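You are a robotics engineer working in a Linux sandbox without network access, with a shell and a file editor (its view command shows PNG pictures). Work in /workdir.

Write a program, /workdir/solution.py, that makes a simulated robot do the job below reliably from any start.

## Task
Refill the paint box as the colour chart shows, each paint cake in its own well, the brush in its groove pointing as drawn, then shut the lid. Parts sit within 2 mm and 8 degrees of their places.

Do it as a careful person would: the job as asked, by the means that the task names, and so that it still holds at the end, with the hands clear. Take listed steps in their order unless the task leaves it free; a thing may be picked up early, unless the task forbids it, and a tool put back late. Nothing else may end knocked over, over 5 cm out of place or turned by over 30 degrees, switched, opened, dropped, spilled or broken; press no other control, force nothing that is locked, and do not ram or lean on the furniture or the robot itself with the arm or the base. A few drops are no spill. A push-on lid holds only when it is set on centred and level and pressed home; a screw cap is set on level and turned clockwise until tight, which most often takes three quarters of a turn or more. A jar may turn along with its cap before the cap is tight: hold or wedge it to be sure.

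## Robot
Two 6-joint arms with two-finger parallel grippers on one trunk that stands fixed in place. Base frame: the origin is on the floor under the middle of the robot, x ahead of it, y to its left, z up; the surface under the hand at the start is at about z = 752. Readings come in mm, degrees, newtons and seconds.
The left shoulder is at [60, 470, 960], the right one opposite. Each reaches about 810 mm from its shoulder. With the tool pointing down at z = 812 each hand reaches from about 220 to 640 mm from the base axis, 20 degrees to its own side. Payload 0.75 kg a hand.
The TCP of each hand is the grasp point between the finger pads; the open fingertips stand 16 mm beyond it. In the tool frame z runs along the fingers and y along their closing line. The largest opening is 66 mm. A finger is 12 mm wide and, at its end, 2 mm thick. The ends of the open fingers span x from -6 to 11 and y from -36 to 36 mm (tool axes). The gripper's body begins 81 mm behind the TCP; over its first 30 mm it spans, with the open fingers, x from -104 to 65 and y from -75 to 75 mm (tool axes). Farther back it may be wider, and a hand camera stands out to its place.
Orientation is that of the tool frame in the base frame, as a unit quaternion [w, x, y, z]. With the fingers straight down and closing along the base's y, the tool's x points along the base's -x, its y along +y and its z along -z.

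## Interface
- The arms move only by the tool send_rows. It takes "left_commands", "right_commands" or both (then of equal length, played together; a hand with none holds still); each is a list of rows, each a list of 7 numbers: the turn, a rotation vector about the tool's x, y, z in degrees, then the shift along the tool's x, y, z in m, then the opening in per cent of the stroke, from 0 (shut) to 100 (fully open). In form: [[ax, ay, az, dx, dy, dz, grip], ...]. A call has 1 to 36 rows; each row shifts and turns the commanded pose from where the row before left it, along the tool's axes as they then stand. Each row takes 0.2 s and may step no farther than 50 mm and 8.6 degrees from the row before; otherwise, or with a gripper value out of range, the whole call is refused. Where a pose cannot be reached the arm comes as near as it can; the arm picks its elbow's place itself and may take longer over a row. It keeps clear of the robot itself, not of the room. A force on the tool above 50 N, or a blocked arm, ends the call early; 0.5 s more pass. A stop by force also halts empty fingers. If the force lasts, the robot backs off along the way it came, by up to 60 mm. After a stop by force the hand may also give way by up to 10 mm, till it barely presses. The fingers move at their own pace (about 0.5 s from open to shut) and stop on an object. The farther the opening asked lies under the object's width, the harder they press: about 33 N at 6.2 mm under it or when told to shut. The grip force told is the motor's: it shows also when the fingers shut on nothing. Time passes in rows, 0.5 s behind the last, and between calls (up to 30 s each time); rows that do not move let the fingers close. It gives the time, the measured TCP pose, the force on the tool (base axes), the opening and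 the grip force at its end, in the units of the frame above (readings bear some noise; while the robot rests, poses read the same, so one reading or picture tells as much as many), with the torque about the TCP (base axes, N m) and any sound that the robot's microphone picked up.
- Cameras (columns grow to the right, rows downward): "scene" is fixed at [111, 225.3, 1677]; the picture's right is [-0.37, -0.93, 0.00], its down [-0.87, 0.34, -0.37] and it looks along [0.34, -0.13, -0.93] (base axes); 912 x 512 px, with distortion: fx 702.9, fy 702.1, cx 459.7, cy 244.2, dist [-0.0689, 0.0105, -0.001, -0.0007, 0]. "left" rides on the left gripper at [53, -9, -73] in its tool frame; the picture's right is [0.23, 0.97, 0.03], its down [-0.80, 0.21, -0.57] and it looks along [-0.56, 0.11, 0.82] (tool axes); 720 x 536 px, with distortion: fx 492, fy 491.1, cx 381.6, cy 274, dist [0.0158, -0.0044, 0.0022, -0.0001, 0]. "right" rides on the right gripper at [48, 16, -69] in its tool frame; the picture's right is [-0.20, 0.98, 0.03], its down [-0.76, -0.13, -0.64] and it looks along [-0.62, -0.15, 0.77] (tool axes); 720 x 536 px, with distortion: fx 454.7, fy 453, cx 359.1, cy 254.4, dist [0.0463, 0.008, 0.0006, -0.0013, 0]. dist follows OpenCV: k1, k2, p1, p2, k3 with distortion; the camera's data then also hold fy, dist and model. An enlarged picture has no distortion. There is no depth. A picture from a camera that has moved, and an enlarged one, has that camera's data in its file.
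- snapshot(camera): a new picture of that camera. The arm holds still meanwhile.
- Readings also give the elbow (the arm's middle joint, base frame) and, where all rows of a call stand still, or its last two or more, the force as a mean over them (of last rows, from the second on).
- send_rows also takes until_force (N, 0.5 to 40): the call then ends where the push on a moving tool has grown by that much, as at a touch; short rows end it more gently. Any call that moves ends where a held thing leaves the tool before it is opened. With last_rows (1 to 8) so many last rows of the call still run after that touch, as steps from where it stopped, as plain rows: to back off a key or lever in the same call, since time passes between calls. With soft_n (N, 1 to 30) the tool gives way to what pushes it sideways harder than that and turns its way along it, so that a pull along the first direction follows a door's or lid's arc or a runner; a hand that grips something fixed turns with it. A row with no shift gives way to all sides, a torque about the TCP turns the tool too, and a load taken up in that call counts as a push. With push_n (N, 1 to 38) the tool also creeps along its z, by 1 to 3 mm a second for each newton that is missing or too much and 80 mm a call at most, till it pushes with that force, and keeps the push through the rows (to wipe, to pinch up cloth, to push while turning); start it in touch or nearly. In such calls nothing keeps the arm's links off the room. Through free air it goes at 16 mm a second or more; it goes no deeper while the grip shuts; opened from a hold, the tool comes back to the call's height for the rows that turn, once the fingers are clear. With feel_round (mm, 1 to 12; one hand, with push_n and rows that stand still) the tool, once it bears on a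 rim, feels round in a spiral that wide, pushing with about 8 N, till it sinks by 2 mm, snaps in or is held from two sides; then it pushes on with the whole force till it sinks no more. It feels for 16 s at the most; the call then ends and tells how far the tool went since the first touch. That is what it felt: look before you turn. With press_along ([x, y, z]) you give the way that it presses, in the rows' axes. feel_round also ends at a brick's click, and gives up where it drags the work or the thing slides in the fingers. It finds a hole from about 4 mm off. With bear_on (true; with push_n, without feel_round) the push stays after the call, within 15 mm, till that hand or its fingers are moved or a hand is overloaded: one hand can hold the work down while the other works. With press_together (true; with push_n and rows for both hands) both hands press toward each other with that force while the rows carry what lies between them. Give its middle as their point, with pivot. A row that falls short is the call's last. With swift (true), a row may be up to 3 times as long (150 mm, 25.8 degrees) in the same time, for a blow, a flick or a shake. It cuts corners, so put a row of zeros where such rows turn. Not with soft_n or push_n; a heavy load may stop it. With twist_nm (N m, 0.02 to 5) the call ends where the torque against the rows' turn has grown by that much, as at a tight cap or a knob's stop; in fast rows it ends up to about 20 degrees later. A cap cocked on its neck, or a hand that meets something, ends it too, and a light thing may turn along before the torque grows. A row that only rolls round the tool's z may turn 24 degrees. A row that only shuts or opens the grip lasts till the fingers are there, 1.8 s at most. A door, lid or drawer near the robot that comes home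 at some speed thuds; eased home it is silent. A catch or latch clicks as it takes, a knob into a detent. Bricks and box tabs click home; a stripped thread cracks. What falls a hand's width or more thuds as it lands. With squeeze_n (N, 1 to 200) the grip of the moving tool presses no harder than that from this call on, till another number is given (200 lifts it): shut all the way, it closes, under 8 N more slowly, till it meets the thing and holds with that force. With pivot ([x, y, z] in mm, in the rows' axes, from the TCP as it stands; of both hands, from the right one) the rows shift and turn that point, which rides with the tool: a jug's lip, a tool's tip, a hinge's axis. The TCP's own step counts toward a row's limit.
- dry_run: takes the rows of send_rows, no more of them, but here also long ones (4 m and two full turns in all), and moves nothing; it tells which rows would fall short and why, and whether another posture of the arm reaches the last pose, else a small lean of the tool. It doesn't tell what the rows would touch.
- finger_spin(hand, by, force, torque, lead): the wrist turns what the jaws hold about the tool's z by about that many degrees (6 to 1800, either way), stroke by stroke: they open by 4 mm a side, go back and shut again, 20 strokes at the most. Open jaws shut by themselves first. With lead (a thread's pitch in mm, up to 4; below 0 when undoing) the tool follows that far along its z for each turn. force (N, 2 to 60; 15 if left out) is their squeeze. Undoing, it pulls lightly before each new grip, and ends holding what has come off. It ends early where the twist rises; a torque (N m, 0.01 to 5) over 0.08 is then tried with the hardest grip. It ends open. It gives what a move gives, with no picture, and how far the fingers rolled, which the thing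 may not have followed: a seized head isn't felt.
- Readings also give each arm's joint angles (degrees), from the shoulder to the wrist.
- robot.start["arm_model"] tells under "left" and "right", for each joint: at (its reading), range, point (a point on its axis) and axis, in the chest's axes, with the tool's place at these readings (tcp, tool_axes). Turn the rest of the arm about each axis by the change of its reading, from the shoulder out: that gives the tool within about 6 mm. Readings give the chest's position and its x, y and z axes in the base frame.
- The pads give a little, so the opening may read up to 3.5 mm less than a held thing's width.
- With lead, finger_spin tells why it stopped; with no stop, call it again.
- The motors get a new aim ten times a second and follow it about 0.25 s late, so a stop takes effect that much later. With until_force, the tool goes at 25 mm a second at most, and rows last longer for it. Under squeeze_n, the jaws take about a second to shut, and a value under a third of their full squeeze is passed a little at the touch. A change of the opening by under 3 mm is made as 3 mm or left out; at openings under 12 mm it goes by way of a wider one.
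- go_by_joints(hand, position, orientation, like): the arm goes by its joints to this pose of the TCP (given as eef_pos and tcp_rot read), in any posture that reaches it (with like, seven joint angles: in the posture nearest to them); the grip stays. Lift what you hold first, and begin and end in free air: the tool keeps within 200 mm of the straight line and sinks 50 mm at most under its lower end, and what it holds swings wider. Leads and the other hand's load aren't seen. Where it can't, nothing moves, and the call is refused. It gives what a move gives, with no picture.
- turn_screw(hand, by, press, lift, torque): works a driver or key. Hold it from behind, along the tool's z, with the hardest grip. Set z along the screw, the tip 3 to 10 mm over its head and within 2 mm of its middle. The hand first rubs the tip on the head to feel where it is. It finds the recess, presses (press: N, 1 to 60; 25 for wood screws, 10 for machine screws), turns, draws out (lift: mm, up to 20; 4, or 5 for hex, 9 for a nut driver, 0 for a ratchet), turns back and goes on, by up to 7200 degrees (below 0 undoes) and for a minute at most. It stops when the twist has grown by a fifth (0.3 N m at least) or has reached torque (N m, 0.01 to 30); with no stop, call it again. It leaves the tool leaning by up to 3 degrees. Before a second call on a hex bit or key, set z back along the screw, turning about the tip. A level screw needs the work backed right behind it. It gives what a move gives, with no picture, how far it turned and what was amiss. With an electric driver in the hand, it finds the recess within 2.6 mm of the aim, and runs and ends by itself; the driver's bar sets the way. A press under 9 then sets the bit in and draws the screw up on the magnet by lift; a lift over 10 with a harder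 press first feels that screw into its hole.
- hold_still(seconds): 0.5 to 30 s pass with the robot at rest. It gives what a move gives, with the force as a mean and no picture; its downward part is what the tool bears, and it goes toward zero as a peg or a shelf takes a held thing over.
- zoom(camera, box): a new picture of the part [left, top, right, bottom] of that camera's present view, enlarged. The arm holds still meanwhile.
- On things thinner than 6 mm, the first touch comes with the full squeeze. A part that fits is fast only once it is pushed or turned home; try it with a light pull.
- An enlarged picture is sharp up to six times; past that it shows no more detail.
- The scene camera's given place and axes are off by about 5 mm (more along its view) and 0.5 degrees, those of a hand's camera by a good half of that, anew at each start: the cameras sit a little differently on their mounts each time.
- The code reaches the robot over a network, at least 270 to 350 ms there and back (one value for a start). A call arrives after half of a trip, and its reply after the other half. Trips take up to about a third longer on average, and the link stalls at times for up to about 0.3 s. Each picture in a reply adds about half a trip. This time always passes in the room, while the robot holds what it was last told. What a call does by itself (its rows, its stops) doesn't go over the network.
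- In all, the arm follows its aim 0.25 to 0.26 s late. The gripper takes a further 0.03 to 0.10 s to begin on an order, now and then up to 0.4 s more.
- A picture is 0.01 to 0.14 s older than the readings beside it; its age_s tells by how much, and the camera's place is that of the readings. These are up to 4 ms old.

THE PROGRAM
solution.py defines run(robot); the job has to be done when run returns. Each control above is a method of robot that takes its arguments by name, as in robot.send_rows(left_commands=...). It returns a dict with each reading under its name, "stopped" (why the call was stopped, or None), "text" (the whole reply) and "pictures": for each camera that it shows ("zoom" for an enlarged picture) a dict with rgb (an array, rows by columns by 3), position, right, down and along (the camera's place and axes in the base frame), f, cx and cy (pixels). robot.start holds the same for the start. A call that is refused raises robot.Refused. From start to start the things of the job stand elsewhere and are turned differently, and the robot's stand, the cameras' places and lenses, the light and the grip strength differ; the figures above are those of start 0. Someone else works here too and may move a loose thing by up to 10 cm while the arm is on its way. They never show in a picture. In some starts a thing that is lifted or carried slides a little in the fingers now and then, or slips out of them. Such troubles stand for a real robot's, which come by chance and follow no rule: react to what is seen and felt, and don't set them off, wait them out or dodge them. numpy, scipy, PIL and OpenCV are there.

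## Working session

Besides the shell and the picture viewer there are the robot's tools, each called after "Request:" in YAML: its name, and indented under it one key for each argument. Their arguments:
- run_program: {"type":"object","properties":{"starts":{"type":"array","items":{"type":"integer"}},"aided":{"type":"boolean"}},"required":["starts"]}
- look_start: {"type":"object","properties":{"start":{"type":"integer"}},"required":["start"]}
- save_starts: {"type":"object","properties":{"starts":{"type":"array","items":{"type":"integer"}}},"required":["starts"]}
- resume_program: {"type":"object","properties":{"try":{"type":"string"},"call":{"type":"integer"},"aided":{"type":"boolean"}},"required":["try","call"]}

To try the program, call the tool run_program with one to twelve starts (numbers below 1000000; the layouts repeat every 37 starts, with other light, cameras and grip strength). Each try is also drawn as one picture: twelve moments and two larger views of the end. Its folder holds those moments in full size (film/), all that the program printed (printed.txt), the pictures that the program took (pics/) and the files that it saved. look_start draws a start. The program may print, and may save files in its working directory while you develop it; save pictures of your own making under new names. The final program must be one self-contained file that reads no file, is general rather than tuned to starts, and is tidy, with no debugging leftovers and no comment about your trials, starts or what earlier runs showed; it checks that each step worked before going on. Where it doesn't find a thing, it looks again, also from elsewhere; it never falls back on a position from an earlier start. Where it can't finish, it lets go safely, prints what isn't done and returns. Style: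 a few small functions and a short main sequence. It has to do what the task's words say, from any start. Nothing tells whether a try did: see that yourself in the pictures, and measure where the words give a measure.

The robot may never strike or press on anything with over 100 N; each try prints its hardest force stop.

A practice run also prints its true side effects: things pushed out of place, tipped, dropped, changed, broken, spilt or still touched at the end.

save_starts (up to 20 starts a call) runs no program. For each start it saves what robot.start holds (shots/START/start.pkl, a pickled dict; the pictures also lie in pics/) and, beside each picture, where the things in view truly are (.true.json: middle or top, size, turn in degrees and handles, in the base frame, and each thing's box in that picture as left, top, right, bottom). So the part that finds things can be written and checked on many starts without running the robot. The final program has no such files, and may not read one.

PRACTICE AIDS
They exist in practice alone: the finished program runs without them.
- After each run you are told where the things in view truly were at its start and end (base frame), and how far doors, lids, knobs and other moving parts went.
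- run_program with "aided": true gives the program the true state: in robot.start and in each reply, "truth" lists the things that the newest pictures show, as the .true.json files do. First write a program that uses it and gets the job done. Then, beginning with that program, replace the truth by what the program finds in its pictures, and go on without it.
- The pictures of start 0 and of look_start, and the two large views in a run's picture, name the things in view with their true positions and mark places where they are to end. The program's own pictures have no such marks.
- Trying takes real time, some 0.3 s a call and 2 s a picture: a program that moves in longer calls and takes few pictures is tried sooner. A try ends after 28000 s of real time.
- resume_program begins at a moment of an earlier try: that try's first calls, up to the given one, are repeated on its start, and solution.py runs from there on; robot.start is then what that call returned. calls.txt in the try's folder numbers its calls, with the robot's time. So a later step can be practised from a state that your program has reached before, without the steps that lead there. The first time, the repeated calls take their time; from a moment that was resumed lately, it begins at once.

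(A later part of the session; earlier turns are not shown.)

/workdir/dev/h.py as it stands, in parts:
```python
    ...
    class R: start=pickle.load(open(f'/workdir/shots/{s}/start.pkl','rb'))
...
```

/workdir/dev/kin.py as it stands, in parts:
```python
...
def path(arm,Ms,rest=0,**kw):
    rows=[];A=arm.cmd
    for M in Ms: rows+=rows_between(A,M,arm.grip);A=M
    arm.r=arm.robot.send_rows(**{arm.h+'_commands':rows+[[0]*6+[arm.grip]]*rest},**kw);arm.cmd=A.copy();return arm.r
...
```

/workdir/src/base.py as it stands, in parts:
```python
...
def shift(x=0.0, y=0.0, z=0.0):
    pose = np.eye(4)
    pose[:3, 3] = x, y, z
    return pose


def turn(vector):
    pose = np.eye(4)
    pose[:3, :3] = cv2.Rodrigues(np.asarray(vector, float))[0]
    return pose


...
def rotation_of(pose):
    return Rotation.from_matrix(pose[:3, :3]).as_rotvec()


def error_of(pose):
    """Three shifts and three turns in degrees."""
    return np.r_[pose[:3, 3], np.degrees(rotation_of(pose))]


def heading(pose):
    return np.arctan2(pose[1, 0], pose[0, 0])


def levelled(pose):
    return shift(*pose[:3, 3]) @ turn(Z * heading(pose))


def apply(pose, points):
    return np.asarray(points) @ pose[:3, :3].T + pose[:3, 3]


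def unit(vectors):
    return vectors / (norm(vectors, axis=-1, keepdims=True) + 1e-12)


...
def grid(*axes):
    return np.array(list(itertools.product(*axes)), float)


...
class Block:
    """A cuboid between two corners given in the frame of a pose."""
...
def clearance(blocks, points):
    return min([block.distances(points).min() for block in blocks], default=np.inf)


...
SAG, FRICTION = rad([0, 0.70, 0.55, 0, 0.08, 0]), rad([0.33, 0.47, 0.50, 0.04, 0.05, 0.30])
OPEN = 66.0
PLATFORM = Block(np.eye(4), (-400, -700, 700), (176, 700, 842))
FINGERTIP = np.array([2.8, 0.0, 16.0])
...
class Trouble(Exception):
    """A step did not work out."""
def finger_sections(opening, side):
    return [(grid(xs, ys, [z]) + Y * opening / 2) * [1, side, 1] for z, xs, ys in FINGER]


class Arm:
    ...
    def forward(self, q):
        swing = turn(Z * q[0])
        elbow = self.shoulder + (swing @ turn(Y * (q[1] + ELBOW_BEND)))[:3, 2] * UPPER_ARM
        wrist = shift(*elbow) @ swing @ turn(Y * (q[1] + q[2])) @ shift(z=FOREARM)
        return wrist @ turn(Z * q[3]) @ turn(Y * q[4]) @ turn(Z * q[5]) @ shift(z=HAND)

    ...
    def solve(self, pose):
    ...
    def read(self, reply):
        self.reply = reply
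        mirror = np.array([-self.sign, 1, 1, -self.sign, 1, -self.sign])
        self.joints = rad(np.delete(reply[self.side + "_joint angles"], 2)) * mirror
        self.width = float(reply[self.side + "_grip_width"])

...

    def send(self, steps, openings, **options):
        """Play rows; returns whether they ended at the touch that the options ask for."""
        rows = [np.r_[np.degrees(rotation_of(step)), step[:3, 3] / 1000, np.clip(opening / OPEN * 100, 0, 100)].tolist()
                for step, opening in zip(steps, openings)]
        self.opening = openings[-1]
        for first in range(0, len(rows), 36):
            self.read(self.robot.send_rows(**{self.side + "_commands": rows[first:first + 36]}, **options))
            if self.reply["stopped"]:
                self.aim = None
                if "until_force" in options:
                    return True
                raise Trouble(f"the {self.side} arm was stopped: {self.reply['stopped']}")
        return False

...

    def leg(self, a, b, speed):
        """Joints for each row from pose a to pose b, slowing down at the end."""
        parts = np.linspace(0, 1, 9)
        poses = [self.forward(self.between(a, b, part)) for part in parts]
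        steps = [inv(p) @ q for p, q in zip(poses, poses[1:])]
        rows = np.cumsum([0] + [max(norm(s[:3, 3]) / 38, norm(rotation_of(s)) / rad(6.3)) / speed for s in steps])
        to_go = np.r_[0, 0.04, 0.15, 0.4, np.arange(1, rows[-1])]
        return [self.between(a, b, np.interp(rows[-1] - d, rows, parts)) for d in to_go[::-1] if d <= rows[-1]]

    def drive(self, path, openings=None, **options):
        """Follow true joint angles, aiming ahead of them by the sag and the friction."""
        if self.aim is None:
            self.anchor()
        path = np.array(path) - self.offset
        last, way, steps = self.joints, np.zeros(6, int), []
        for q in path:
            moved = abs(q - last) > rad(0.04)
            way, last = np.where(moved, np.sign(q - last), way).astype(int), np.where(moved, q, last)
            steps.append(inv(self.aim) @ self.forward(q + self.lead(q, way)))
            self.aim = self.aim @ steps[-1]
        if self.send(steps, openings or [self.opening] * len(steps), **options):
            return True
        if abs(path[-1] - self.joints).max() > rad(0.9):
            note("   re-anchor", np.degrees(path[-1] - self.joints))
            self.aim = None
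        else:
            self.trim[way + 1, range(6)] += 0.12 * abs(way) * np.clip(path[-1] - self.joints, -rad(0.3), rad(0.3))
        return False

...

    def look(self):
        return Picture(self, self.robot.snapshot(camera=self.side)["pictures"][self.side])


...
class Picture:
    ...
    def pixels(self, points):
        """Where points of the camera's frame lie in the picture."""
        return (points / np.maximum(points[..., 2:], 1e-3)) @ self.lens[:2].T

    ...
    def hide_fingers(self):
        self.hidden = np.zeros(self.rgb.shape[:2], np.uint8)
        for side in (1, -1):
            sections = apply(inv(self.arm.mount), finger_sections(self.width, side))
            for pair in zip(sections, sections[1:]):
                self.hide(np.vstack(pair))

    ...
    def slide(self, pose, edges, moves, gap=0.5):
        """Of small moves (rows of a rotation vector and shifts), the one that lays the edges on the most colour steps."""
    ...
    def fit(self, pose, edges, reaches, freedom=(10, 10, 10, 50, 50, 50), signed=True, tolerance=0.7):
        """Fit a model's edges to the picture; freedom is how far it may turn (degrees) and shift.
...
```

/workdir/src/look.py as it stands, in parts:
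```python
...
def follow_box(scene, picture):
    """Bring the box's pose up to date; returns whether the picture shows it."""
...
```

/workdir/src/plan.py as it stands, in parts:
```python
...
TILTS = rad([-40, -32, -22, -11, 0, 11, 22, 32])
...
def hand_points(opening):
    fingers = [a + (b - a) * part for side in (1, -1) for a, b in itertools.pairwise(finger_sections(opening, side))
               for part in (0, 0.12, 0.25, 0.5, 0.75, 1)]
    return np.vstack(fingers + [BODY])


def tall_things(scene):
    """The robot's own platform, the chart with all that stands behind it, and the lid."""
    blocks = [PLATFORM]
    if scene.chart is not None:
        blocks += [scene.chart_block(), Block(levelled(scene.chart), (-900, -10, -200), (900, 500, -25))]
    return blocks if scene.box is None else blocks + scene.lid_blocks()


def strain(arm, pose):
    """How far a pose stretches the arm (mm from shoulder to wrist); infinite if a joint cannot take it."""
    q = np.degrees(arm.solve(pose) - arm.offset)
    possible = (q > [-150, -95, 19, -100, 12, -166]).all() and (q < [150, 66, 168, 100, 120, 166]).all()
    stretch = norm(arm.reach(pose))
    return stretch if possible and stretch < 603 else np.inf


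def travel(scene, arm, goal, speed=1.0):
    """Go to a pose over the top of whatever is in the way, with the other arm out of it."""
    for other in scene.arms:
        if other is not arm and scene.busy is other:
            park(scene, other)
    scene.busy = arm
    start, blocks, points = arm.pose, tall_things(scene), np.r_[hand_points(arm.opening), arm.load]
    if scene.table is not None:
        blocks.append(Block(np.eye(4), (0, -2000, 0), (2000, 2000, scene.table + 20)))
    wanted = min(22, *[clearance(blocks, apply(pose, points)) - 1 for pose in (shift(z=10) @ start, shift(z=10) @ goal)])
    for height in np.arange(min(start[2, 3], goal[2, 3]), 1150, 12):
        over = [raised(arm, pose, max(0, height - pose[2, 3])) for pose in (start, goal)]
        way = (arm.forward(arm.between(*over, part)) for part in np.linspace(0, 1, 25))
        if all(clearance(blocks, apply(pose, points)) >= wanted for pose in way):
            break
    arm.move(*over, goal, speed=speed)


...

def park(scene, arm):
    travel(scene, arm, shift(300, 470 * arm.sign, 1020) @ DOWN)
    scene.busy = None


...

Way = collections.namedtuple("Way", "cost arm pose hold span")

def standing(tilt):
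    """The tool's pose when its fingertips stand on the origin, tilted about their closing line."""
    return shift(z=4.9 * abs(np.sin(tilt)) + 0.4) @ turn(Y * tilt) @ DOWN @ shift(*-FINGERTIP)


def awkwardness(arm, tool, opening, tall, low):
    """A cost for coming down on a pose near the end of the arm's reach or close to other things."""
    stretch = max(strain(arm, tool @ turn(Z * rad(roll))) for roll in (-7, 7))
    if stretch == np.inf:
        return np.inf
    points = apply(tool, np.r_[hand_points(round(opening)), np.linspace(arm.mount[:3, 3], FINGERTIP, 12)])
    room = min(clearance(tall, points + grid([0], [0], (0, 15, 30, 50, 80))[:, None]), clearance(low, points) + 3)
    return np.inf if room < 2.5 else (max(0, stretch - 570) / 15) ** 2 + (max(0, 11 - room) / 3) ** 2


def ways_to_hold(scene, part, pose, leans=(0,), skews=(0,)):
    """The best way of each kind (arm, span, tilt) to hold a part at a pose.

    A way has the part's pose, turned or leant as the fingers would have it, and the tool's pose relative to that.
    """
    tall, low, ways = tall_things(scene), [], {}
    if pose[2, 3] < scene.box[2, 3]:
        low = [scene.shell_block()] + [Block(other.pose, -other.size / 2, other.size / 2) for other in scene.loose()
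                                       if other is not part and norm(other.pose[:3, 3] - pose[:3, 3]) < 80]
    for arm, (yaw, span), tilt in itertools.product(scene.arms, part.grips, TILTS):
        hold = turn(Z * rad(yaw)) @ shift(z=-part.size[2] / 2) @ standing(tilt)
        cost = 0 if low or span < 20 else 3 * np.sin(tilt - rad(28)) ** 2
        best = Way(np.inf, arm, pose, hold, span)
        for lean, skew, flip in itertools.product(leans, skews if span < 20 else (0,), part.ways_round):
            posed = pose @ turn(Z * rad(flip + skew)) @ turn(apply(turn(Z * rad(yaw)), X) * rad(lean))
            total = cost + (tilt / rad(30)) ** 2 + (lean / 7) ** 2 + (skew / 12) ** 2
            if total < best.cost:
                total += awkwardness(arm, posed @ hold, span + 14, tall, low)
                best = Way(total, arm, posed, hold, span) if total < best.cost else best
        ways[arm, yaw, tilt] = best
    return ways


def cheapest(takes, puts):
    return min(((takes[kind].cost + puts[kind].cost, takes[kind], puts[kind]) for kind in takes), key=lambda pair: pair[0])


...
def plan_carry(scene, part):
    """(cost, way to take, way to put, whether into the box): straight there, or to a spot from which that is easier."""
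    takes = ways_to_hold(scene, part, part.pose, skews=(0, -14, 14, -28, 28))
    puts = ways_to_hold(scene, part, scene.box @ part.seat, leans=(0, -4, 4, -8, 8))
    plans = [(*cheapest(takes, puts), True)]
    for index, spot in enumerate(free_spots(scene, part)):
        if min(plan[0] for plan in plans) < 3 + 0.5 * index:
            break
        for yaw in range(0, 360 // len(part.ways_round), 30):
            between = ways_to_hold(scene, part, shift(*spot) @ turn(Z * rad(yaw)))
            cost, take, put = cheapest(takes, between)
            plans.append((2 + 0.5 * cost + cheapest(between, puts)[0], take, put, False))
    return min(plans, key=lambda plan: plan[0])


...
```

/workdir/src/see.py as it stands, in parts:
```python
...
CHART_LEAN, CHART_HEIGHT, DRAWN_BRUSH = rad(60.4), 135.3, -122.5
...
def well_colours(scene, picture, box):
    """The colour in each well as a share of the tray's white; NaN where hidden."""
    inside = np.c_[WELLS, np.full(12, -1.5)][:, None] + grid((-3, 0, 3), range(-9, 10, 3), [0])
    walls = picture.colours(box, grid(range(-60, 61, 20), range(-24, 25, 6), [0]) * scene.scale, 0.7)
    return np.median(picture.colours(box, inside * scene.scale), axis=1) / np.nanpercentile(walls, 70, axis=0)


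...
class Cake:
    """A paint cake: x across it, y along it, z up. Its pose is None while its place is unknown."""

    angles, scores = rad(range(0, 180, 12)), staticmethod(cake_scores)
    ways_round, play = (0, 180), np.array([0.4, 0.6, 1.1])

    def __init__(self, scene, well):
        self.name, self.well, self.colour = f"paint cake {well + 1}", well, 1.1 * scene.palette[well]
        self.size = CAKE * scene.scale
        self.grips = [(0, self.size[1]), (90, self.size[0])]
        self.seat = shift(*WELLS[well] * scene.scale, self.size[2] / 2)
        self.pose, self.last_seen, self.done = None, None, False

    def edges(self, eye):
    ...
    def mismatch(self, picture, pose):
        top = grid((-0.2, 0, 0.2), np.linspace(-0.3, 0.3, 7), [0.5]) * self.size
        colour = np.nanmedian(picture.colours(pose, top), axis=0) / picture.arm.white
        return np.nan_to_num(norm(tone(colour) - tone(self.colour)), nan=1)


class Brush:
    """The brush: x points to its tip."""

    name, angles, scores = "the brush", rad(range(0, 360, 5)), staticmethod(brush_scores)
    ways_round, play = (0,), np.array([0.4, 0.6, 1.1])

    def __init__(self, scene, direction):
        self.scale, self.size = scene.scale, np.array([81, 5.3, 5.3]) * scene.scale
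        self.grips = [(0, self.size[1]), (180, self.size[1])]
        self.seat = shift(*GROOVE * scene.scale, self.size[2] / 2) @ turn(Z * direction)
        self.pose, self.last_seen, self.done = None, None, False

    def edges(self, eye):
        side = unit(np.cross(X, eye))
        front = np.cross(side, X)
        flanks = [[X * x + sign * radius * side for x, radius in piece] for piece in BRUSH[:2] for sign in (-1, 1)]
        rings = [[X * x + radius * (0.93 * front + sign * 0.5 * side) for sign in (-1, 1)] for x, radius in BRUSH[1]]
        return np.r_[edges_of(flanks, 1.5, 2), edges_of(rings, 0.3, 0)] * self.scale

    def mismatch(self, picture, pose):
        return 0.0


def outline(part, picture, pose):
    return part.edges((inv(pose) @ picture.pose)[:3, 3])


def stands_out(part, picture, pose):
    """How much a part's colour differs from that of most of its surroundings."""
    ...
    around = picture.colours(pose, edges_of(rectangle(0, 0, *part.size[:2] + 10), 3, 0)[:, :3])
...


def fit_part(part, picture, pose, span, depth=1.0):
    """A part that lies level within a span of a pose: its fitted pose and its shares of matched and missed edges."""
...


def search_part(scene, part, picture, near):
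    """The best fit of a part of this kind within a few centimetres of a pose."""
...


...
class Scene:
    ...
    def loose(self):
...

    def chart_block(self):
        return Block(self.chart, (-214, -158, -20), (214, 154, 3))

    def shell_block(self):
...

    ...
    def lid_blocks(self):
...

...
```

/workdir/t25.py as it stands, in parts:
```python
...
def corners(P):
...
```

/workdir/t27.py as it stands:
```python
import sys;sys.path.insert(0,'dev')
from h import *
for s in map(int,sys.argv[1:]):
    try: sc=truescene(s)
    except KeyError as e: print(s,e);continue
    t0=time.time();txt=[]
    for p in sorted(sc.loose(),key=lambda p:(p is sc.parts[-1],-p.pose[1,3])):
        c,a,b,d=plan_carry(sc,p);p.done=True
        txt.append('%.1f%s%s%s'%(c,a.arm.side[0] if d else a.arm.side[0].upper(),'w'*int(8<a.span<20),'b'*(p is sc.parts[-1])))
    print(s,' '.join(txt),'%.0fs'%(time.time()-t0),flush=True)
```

View /workdir/v/a1.png

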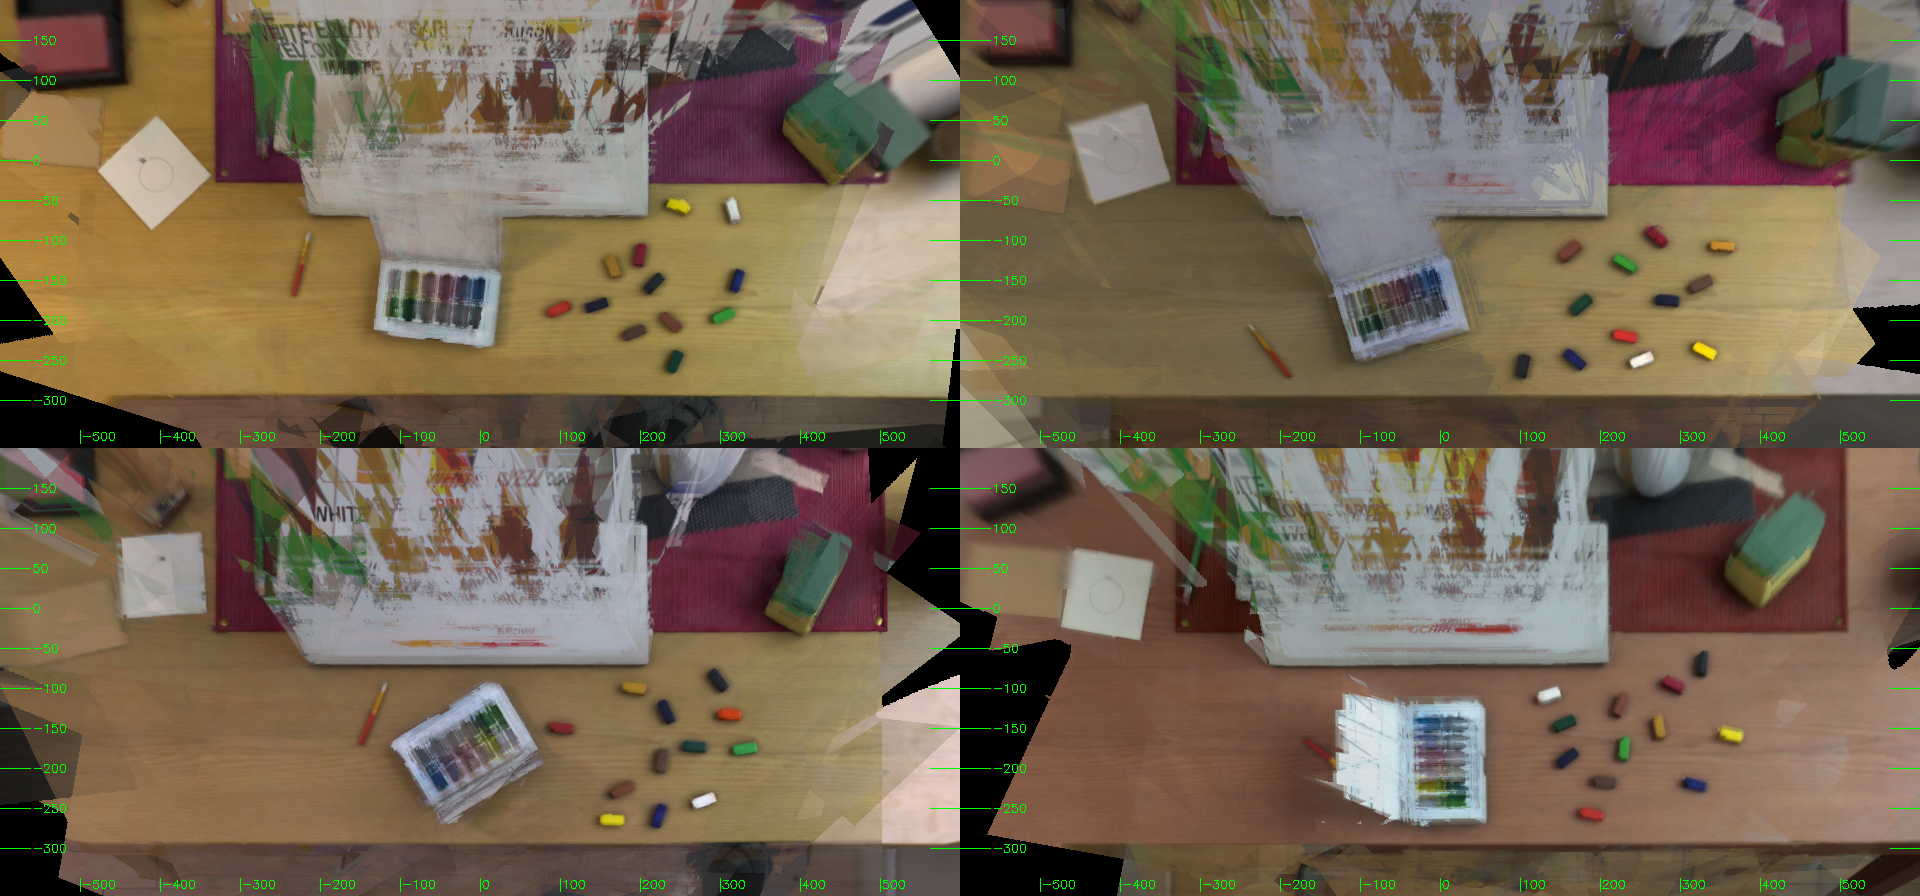

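```bash
cd /workdir; df -h . | tail -1; du -sh runs; cp -r src dev/src_021; python - <<'E'
import re
def sub(f,a,b,n=1):
    s=open(f).read();assert s.count(a)>=1,(f,a);open(f,'w').write(s.replace(a,b) if n==0 else s.replace(a,b,n))
def between(f,a,b,new):
    s=open(f).read();i=s.index(a);j=s.index(b,i) if b else len(s);open(f,'w').write(s[:i]+new+s[j:])
open('dev/ed.py','w').write('''def sub(f,a,b,n=1):
    f='/workdir/src/'+f+'.py';s=open(f).read();assert s.count(a)==1 or (n==0 and a in s),(f,a,s.count(a));open(f,'w').write(s.replace(a,b))
def between(f,a,b,new):
    f='/workdir/src/'+f+'.py';s=open(f).read();i=s.index(a);j=s.index(b,i) if b else len(s);open(f,'w').write(s[:i]+new+s[j:])
''')
B='src/base.py'
sub(B,'''        self.joints = rad(np.delete(reply[self.side + "_joint angles"], 2)) * mirror
''','''        q = rad(np.delete(reply[self.side + "_joint angles"], 2)) * mirror
        # The tool's position is read more finely than the angles.
        slopes = np.array([(self.forward(q + step) - self.forward(q))[:3, 3] / 1e-4 for step in np.eye(6) * 1e-4]).T
        self.joints = q + np.linalg.pinv(slopes) @ (reply[self.side + "_eef_pos"] - self.forward(q)[:3, 3])
''')
between(B,'    def send(self','    def leg(self','''    def send(self, steps, **options):
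        rows = [np.r_[np.degrees(rotation_of(step)), step[:3, 3] / 1000, np.clip(self.opening / OPEN * 100, 0, 100)].tolist()
                for step in steps]
        for first in range(0, len(rows), 36):
            self.read(self.robot.send_rows(**{self.side + "_commands": rows[first:first + 36]}, **options))
            if self.reply["stopped"]:
                self.aim = None
                raise Trouble(f"the {self.side} arm was stopped: {self.reply['stopped']}")

    def within_reach(self, pose):
        """The pose, drawn level towards the shoulder if the arm is too short for it."""
        reach = self.reach(pose)
        return shift(*-max(0, norm(reach[:2]) - np.sqrt(STRETCH**2 - reach[2] ** 2)) * unit(reach[:2])) @ pose

    def between(self, a, b, part):
        """Joints on the straight way between two poses; the wrist rolls evenly and within its range."""
        roll = self.solve(a)[5] * (1 - part) + self.solve(b)[5] * part
        pose = a * (1 - part) + b * part
        pose[:3, 2] = unit(pose[:3, 2])
        return np.r_[self.solve(self.within_reach(pose))[:5], roll]

''')
sub(B,'OPEN = 66.0\n','OPEN, STRETCH = 66.0, 602.0\n')
sub(B,'def drive(self, path, openings=None, **options):','def drive(self, path):')
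between(B,'        if self.send(steps, openings or','    def look(self)','''        self.send(steps)
        if abs(path[-1] - self.joints).max() > rad(0.9):
            note("   re-anchor", np.degrees(path[-1] - self.joints))
            self.aim = None
        else:
            self.trim[way + 1, range(6)] += 0.12 * abs(way) * np.clip(path[-1] - self.joints, -rad(0.3), rad(0.3))

    def move(self, *poses, speed=1.0):
        stops = [self.pose, *poses]
        self.drive([q for a, b in zip(stops, stops[1:]) for q in self.leg(a, b, speed)])

    def settle(self, goal, frame, play):
        """Move to a pose, and again while a frame that rides with the tool is off by more than the play."""
        beyond = np.zeros(3)
        for _ in range(7):
            before = self.pose
            self.move(shift(*beyond) @ goal, speed=0.4)
            miss = error_of(inv(goal @ frame) @ self.pose @ frame)
            note("   settle", miss)
            if (abs(miss[:3]) < play).all():
                return
            rest = (goal - self.pose)[:3, 3]
            stuck = norm((self.pose - before)[:3, 3]) < 0.6 * norm(rest)
            beyond = np.clip(beyond + (0.5 if stuck else 0.15) * rest, -2.5, 2.5)

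    def press(self, force=2.5, **options):
        """Creep straight down until the hand bears on something with this force, above the joints' friction."""
        for _ in range(3):
            height = self.pose[2, 3]
            self.send([np.eye(4)] * 6, push_n=force, press_along=(-self.forward(self.joints)[2, :3]).tolist(), **options)
            self.aim = None
            note("   press", height - self.pose[2, 3], np.array(self.reply[self.side + "_ft_force"]), self.width)
            if self.reply[self.side + "_ft_force"][2] > force + 2.5 or height - self.pose[2, 3] < 0.3:
                return

    def grip(self, opening, **options):
        self.opening = opening
        self.send([np.eye(4)] * 2, **options)

    def lift(self, height):
        self.move(shift(z=height) @ self.pose, speed=0.5)

    def fingertips(self):
        return apply(self.pose, np.vstack([finger_sections(self.width, side)[0] for side in (1, -1)]))

''')
S='src/see.py'
sub(S,'(-214, -158, -20), (214, 154, 3)','(-213, -158, -150), (213, 154, 3)')
P='src/plan.py'
between(P,'def tall_things','def strain','''def tall_things(scene):
    """The robot's own platform, the chart, the low and the tall things behind it, and the lid."""
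    blocks = [PLATFORM]
    if scene.chart is not None:
        blocks += [scene.chart_block()] + [Block(levelled(scene.chart), (-900, front, -200), (900, 500, height - CHART_HEIGHT))
                                           for front, height in ((-22, 40), (70, 250))]
    return blocks if scene.box is None else blocks + scene.lid_blocks()


''')
sub(P,'stretch < 603','stretch < STRETCH + 0.1')
between(P,'def travel','def park','''def travel(scene, arm, goal):
    """Go to a pose over the top of whatever is in the way, with the other arm out of it."""
    for other in scene.arms:
        if other is not arm and scene.busy is other:
            park(scene, other)
    scene.busy = arm
    ends, blocks, points = (arm.pose, goal), tall_things(scene), np.r_[hand_points(round(arm.opening)), arm.load]
    if scene.table is not None:
        blocks.append(Block(np.eye(4), (0, -2000, 0), (2000, 2000, scene.table + 20)))
    short = norm((goal - arm.pose)[:2, 3]) < 25 and norm(rotation_of(inv(goal) @ arm.pose)) < 0.3
    wanted = np.array([min([22] + [clearance([block], apply(end, points)) - 1 for end in ends]) for block in blocks])
    for height in np.arange(min(end[2, 3] for end in ends), 1150, 12):
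        over = [shift(z=max(0, height - end[2, 3])) @ end for end in ends]
        swept = np.array([apply(arm.forward(arm.between(*over, part)), points) for part in np.linspace(0, 1, 25)])
        if ([clearance([block], swept) for block in blocks] >= (wanted if short else np.maximum(wanted, 12))).all():
            break
    arm.move(*over, goal, speed=0.6 if short else 1)


def hover(scene, arm, goal):
    """Go to a pose well above a goal from which the camera shows it."""
    target, back, points = apply(goal, FINGERTIP), unit(goal[:2, 0]), hand_points(round(arm.opening))
    for height, distance in itertools.product((110, 70, 40), range(0, 141, 20)):
        pose = arm.within_reach(shift(*back * distance, height) @ goal)
        x, y, z = apply(inv(pose @ arm.mount), target)
        if y > -0.36 * z and strain(arm, pose) < np.inf and clearance(tall_things(scene), apply(pose, points)) > 8:
            return travel(scene, arm, pose)
    return travel(scene, arm, shift(z=25) @ goal)


''')
sub(P,'"cost arm pose hold span"','"cost arm pose hold span opening kind"')
between(P,'def ways_to_hold','def cheapest','''def ways_to_hold(scene, part, pose, leans=(0,), skews=(0,)):
    """The best way of each kind (arm, grip, tilt) to hold a part at a pose.

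    A way has the part's pose, turned or leant as the fingers would have it, and the tool's pose relative to that.
    """
    tall, low, ways = tall_things(scene), [], {}
    if pose[2, 3] < scene.table + 8:
        low = [scene.shell_block()] + [Block(other.pose, -other.size / 2, other.size / 2) for other in scene.loose()
                                       if other is not part and norm(other.pose[:3, 3] - pose[:3, 3]) < 80]
    for kind in itertools.product(scene.arms, part.grips, TILTS):
        arm, (yaw, span), tilt = kind
        hold = turn(Z * rad(yaw)) @ shift(z=part.bare - part.size[2] / 2) @ standing(tilt)
        cost = 0 if low or span < 20 else 0.3 + 3 * np.sin(tilt - rad(28)) ** 2
        best = Way(np.inf, arm, pose, hold, span, OPEN, kind)
        for lean, skew, flip in itertools.product(leans, skews if span < 20 else (0,), part.ways_round):
            total = cost + (tilt / rad(30)) ** 2 + (lean / 6) ** 2 + (skew / 14) ** 2
            if total < best.cost:
                posed = pose @ turn(Z * rad(flip + skew)) @ turn(apply(turn(Z * rad(yaw)), X) * rad(lean))
                opening = (span + 13 * abs(np.sin(rad(skew)))) / np.cos(rad(skew)) + (14 if low else 10)
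                total += awkwardness(arm, posed @ hold, opening, tall, low)
                best = Way(total, arm, posed, hold, span, opening, kind) if total < best.cost else best
        ways[kind] = best
    return ways


''')
sub(P,'ways_to_hold(scene, part, part.pose, skews=(0, -14, 14, -28, 28))','ways_to_hold(scene, part, part.pose, (0, -7, 7), part.skews)')
sub(P,'points + grid([0], [0], (0, 15, 30, 50, 80))[:, None]), clearance(low, points) + 3)','points + grid([0], [0], (-3, 15, 30, 50, 80))[:, None]), clearance(low, points - 3 * Z) + 3)')
sub(S,'''    ways_round, play = (0, 180), np.array([0.4, 0.6, 1.1])
''','''    ways_round, skews, bare = (0, 180), (0, -14, 14, -28, 28), 2.5
    play, slack = np.array([0.55, 0.7, 1.5]), np.array([1.3, 1.4])
''')
sub(S,'''    ways_round, play = (0,), np.array([0.4, 0.6, 1.1])
''','''    ways_round, skews, bare = (0,), (0, -15, 15, -30, 30, -45, 45, -60, 60), 0.0
    play, slack = np.array([0.5, 0.7, 1.5]), np.array([0.7, 1.2])
''')
E
cat > src/job.py <<'E'
from look import *

# ---------------------------------------------------------------- handling

SQUEEZE = 25


class Lost(Trouble):
    """A part is not where it was thought to be."""


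def track(scene, part, picture, span, depth):
    """Bring a lying part's pose up to date."""
    part.pose[2, 3] = scene.table + picture.arm.floor + part.size[2] / 2
    pose, matched, missed = search_part(scene, part, picture, part.pose) if span > 11 else fit_part(part, picture, part.pose, span, depth)
    pose = min((pose @ turn(Z * rad(flip)) for flip in part.ways_round), key=lambda other: norm(other - part.pose))
    note("  track", error_of(inv(part.pose) @ pose)[[0, 1, 2, 5]], matched, missed, part.mismatch(picture, pose), stands_out(part, picture, pose))
    show("track", picture, (pose, outline(part, picture, pose)), scene=scene, part=part)
    if matched < 0.35 or not stands_out(part, picture, pose) > 0.06 or abs(heading(inv(part.pose) @ pose)) > rad(10):
        raise Lost(f"{part.name} is not where it was")
    part.pose = pose


def feel_table(scene, part, arm, grasp):
    """Set the open fingers down on the table on either side of a part, and note its height."""
    for _ in range(3):
        travel(scene, arm, shift(z=14 - part.bare) @ part.pose @ grasp)
        track(scene, part, arm.look(), 5, 0.3)
        arm.settle(shift(z=4.5 - part.bare) @ part.pose @ grasp, inv(grasp), np.full(3, 2.0))
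        arm.press()
        felt = arm.fingertips()[:, 2].min() - scene.table - 0.4
        note("  felt", felt, arm.floor, error_of(inv(part.pose) @ arm.pose @ inv(grasp)))
        if felt < arm.floor + 4.5:
            arm.floor = felt
            return track(scene, part, arm.look(), 3, 0.1)
    raise Lost(f"the fingers did not get down beside {part.name}")


def take(scene, part, way):
    """Pick a part up, with as much of it left bare below the fingertips as it needs; returns its pose in the tool's frame."""
    arm, grasp = way.arm, inv(part.pose) @ way.pose @ way.hold
    arm.opening = way.opening
    hover(scene, arm, part.pose @ grasp)
    track(scene, part, arm.look(), 25, 1)
    feel_table(scene, part, arm, grasp)
    for _ in range(5):
        if part.bare:
            arm.settle(part.pose @ grasp, inv(grasp), np.array([1.8, 1.8, 0.7]))
        arm.grip(0, squeeze_n=SQUEEZE)
        if abs(arm.width - way.span + 0.5) > 2:
            raise Lost(f"{part.name} was not gripped")
        arm.press()
        held = shift(*(inv(arm.pose) @ part.pose - inv(way.hold))[:3, 3] * [1, 0, 1]) @ inv(way.hold)
        note("  shut", arm.width, way.span, error_of(way.hold @ held)[:3])
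        if not part.bare or abs((way.hold @ held)[2, 3]) < 1.0:
            break
        arm.grip(way.opening)
    arm.load = Block(held, -part.size / 2, part.size / 2).corners
    arm.lift(30)
    return in_hand(scene, part, arm.look(), held)


def in_hand(scene, part, picture, held):
    """Where a part sits between the fingers."""
    picture = copy.copy(picture)
    picture.hide_fingers()
    pose, along = picture.tool @ held, np.round(unit(held[0, :3] * [1, 1, 0]))
    edges = outline(part, picture, pose)
    slid = picture.slide(pose, edges, np.outer(np.arange(-3, 3.1, 0.3), np.r_[0, 0, 0, along]))
    fitted, matched, missed = picture.fit(slid, edges, (1.0, 0.8, 0.6), (0.2, 0.2, 1, 0.7, 0.7, 0.05), signed=False, tolerance=1.0)
    note("  held", error_of(inv(pose) @ fitted), matched, missed, picture.width)
    show("held", picture, (fitted, edges), (pose, edges[::3]), scene=scene, part=part)
    return inv(picture.tool) @ fitted


def sight_seat(scene, part, arm, seat, held):
    """How far the camera shows a held part from a pose in the box, in the box's axes."""
    picture, before = arm.look(), scene.box
    if not follow_box(scene, picture) or norm((scene.box - before)[:3, 3]) > 12:
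        raise Trouble("the paint box has moved")
    in_hand(scene, part, picture, held)
    miss = error_of(inv(scene.box @ shift(*seat[:3, 3])) @ picture.tool @ held @ inv(turn(rotation_of(seat))))
    note("  miss", miss)
    return miss


def insert(scene, part, way, held):
    """Lower a part into its place until the fingertips stand on the tray, and let go."""
    arm, seat = way.arm, inv(scene.planned_box) @ way.pose
    seat = shift(z=2.2 - Block(seat, -part.size / 2, part.size / 2).corners[:, 2].min()) @ seat
    hover(scene, arm, scene.box @ seat @ inv(held))
    sight_seat(scene, part, arm, seat, held)
    travel(scene, arm, shift(z=9) @ scene.box @ seat @ inv(held))
    sight_seat(scene, part, arm, seat, held)
    for attempt in range(8):
        arm.settle(scene.box @ seat @ inv(held), held @ inv(turn(rotation_of(seat))), 0.9 * part.play)
        if (abs(sight_seat(scene, part, arm, seat, held)[[0, 1, 5]]) < np.r_[part.play[:2], 1.2] * 1.1**attempt).all():
            arm.press()
            miss = sight_seat(scene, part, arm, seat, held)
            height = apply(inv(scene.box), arm.fingertips())[:, 2].min()
            note("  PRESSED", miss[:3], height, apply(inv(arm.pose @ held), arm.fingertips())[:, 2].min() + part.size[2] / 2)
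            if height < 1.3 and (abs(miss[:2]) < part.slack).all():
                break
    else:
        raise Trouble(f"{part.name} could not be lined up")
    arm.grip(max(arm.width + 5, 12.5))
    arm.load = np.zeros((0, 3))
    part.done = True
    if isinstance(part, Cake):
        scene.well_colours[part.well] = 0.9 * part.colour
    arm.lift(35)
    picture = arm.look()
    follow_box(scene, picture)
    show("after", picture, scene=scene, part=part)


def put_down(scene, part, way, held):
    arm, goal = way.arm, shift(z=way.arm.floor) @ way.pose @ inv(held)
    travel(scene, arm, shift(z=25) @ goal)
    arm.move(shift(z=5) @ goal, speed=0.4)
    arm.press()
    part.pose = levelled(arm.pose @ held)
    arm.grip(arm.width + 12)
    arm.load = np.zeros((0, 3))
    arm.lift(30)


def carry(scene, part):
    scene.planned_box = scene.box
    cost, taking, putting, home = plan_carry(scene, part)
    note("CARRY", part.name, cost, taking.arm.side, taking.span, np.degrees(taking.kind[2]), home, error_of(inv(part.pose) @ taking.pose)[3:], taking.cost, putting.cost)
    if cost == np.inf:
        raise Trouble(f"{part.name} cannot be reached")
    part.last_seen = part.pose[:3, 3].copy()
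    held = take(scene, part, taking)
    (insert if home else put_down)(scene, part, putting, held)
E
cat > dev/dbg.py <<'E'
import numpy as np,cv2,os,pickle
LOG=None;R=None;SHOW=True;META=None
def fmt(a):
    if isinstance(a,(float,np.floating)): return '%.2f'%a
    if isinstance(a,np.ndarray): return '['+' '.join('%.2f'%x for x in a.ravel())+']'
    return str(a)
def note(*a):
    t=('%d '%R.n if R else '')+' '.join(fmt(x) for x in a)
    if LOG: LOG.write(t+'\n');LOG.flush()
    else: print(t)
def show(tag,p,*items,scene=None,part=None):
    global META
    if not SHOW or R is None: return
    META=META or open('meta.pkl','wb');a=p.arm
    pickle.dump(dict(n=R.n,tag=tag,side=a.side,arm=dict(offset=a.offset,mount=a.mount,given_mount=a.given_mount,white=a.white,load=a.load,width=p.width),poses=[i[0] for i in items],
        box=scene and scene.box,well_colours=scene and scene.well_colours.copy(),part=part and scene.parts.index(part),done=scene and [q.done for q in scene.parts]),META);META.flush()
    im=np.ascontiguousarray(p.rgb[...,::-1]);im=cv2.resize(im,None,fx=2,fy=2,interpolation=cv2.INTER_CUBIC)
    for (pose,E),c in zip(items,[(0,255,0),(255,0,255),(0,255,255)]):
        V=np.linalg.inv(p.pose)@pose
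        for u in p.pixels(E[:,:3]@V[:3,:3].T+V[:3,3]):
            if abs(u).max()<5000: cv2.circle(im,tuple((((u+.5)*2-.5)*16).astype(int).tolist()),16,c,-1,cv2.LINE_AA,4)
    os.makedirs('dbg',exist_ok=True);cv2.imwrite('dbg/%04d_%s.jpg'%(R.n,tag),im,[1,85])
E
OMP_NUM_THREADS=1 python t27.py 20 31 24 5 12 0
```

```text
/dev/vda        252G  4.4G   77G   6% /
2.3G	runs
20 2.6lw 2.7L 0.1lw 0.0lw 1.4lw 0.0lw 0.0lw 0.0lw 3.2R 1.2lw 0.7lw 2.6R 0.0lb 3s
31 0.0lw 0.0lw 1.5l 0.3lw 2.3lw 3.1Rw 2.6l 2.4Rw 2.4R 2.8R 2.4R 2.4R inflb 8s
24 5.4Lw 6.6Rw 7.4Rw 5.5Lw 6.1R 0.9lw 3.2Rw 3.1R 3.1Rw 3.0lw 3.1R 3.1R 0.0lb 11s
5 0.3lw 2.9lw 2.3lw 2.8R 2.4Rw 2.3lw 2.4Rw 2.5Rw 2.4Rw 2.4Rw 2.4Rw 2.4Rw 0.0lb 3s
12 1.2l 3.0R 3.1Rw 2.4R 2.4Rw 2.4R 2.4R 2.4R 2.6r 2.4R 2.4Rw 2.6r 0.0lb 4s
0 1.3lw 0.0lw 0.5lw 1.2lw 1.9l 1.1lw 2.5R 2.0R 2.0R 2.1R 2.0R 2.0R 0.0lb 3s
```

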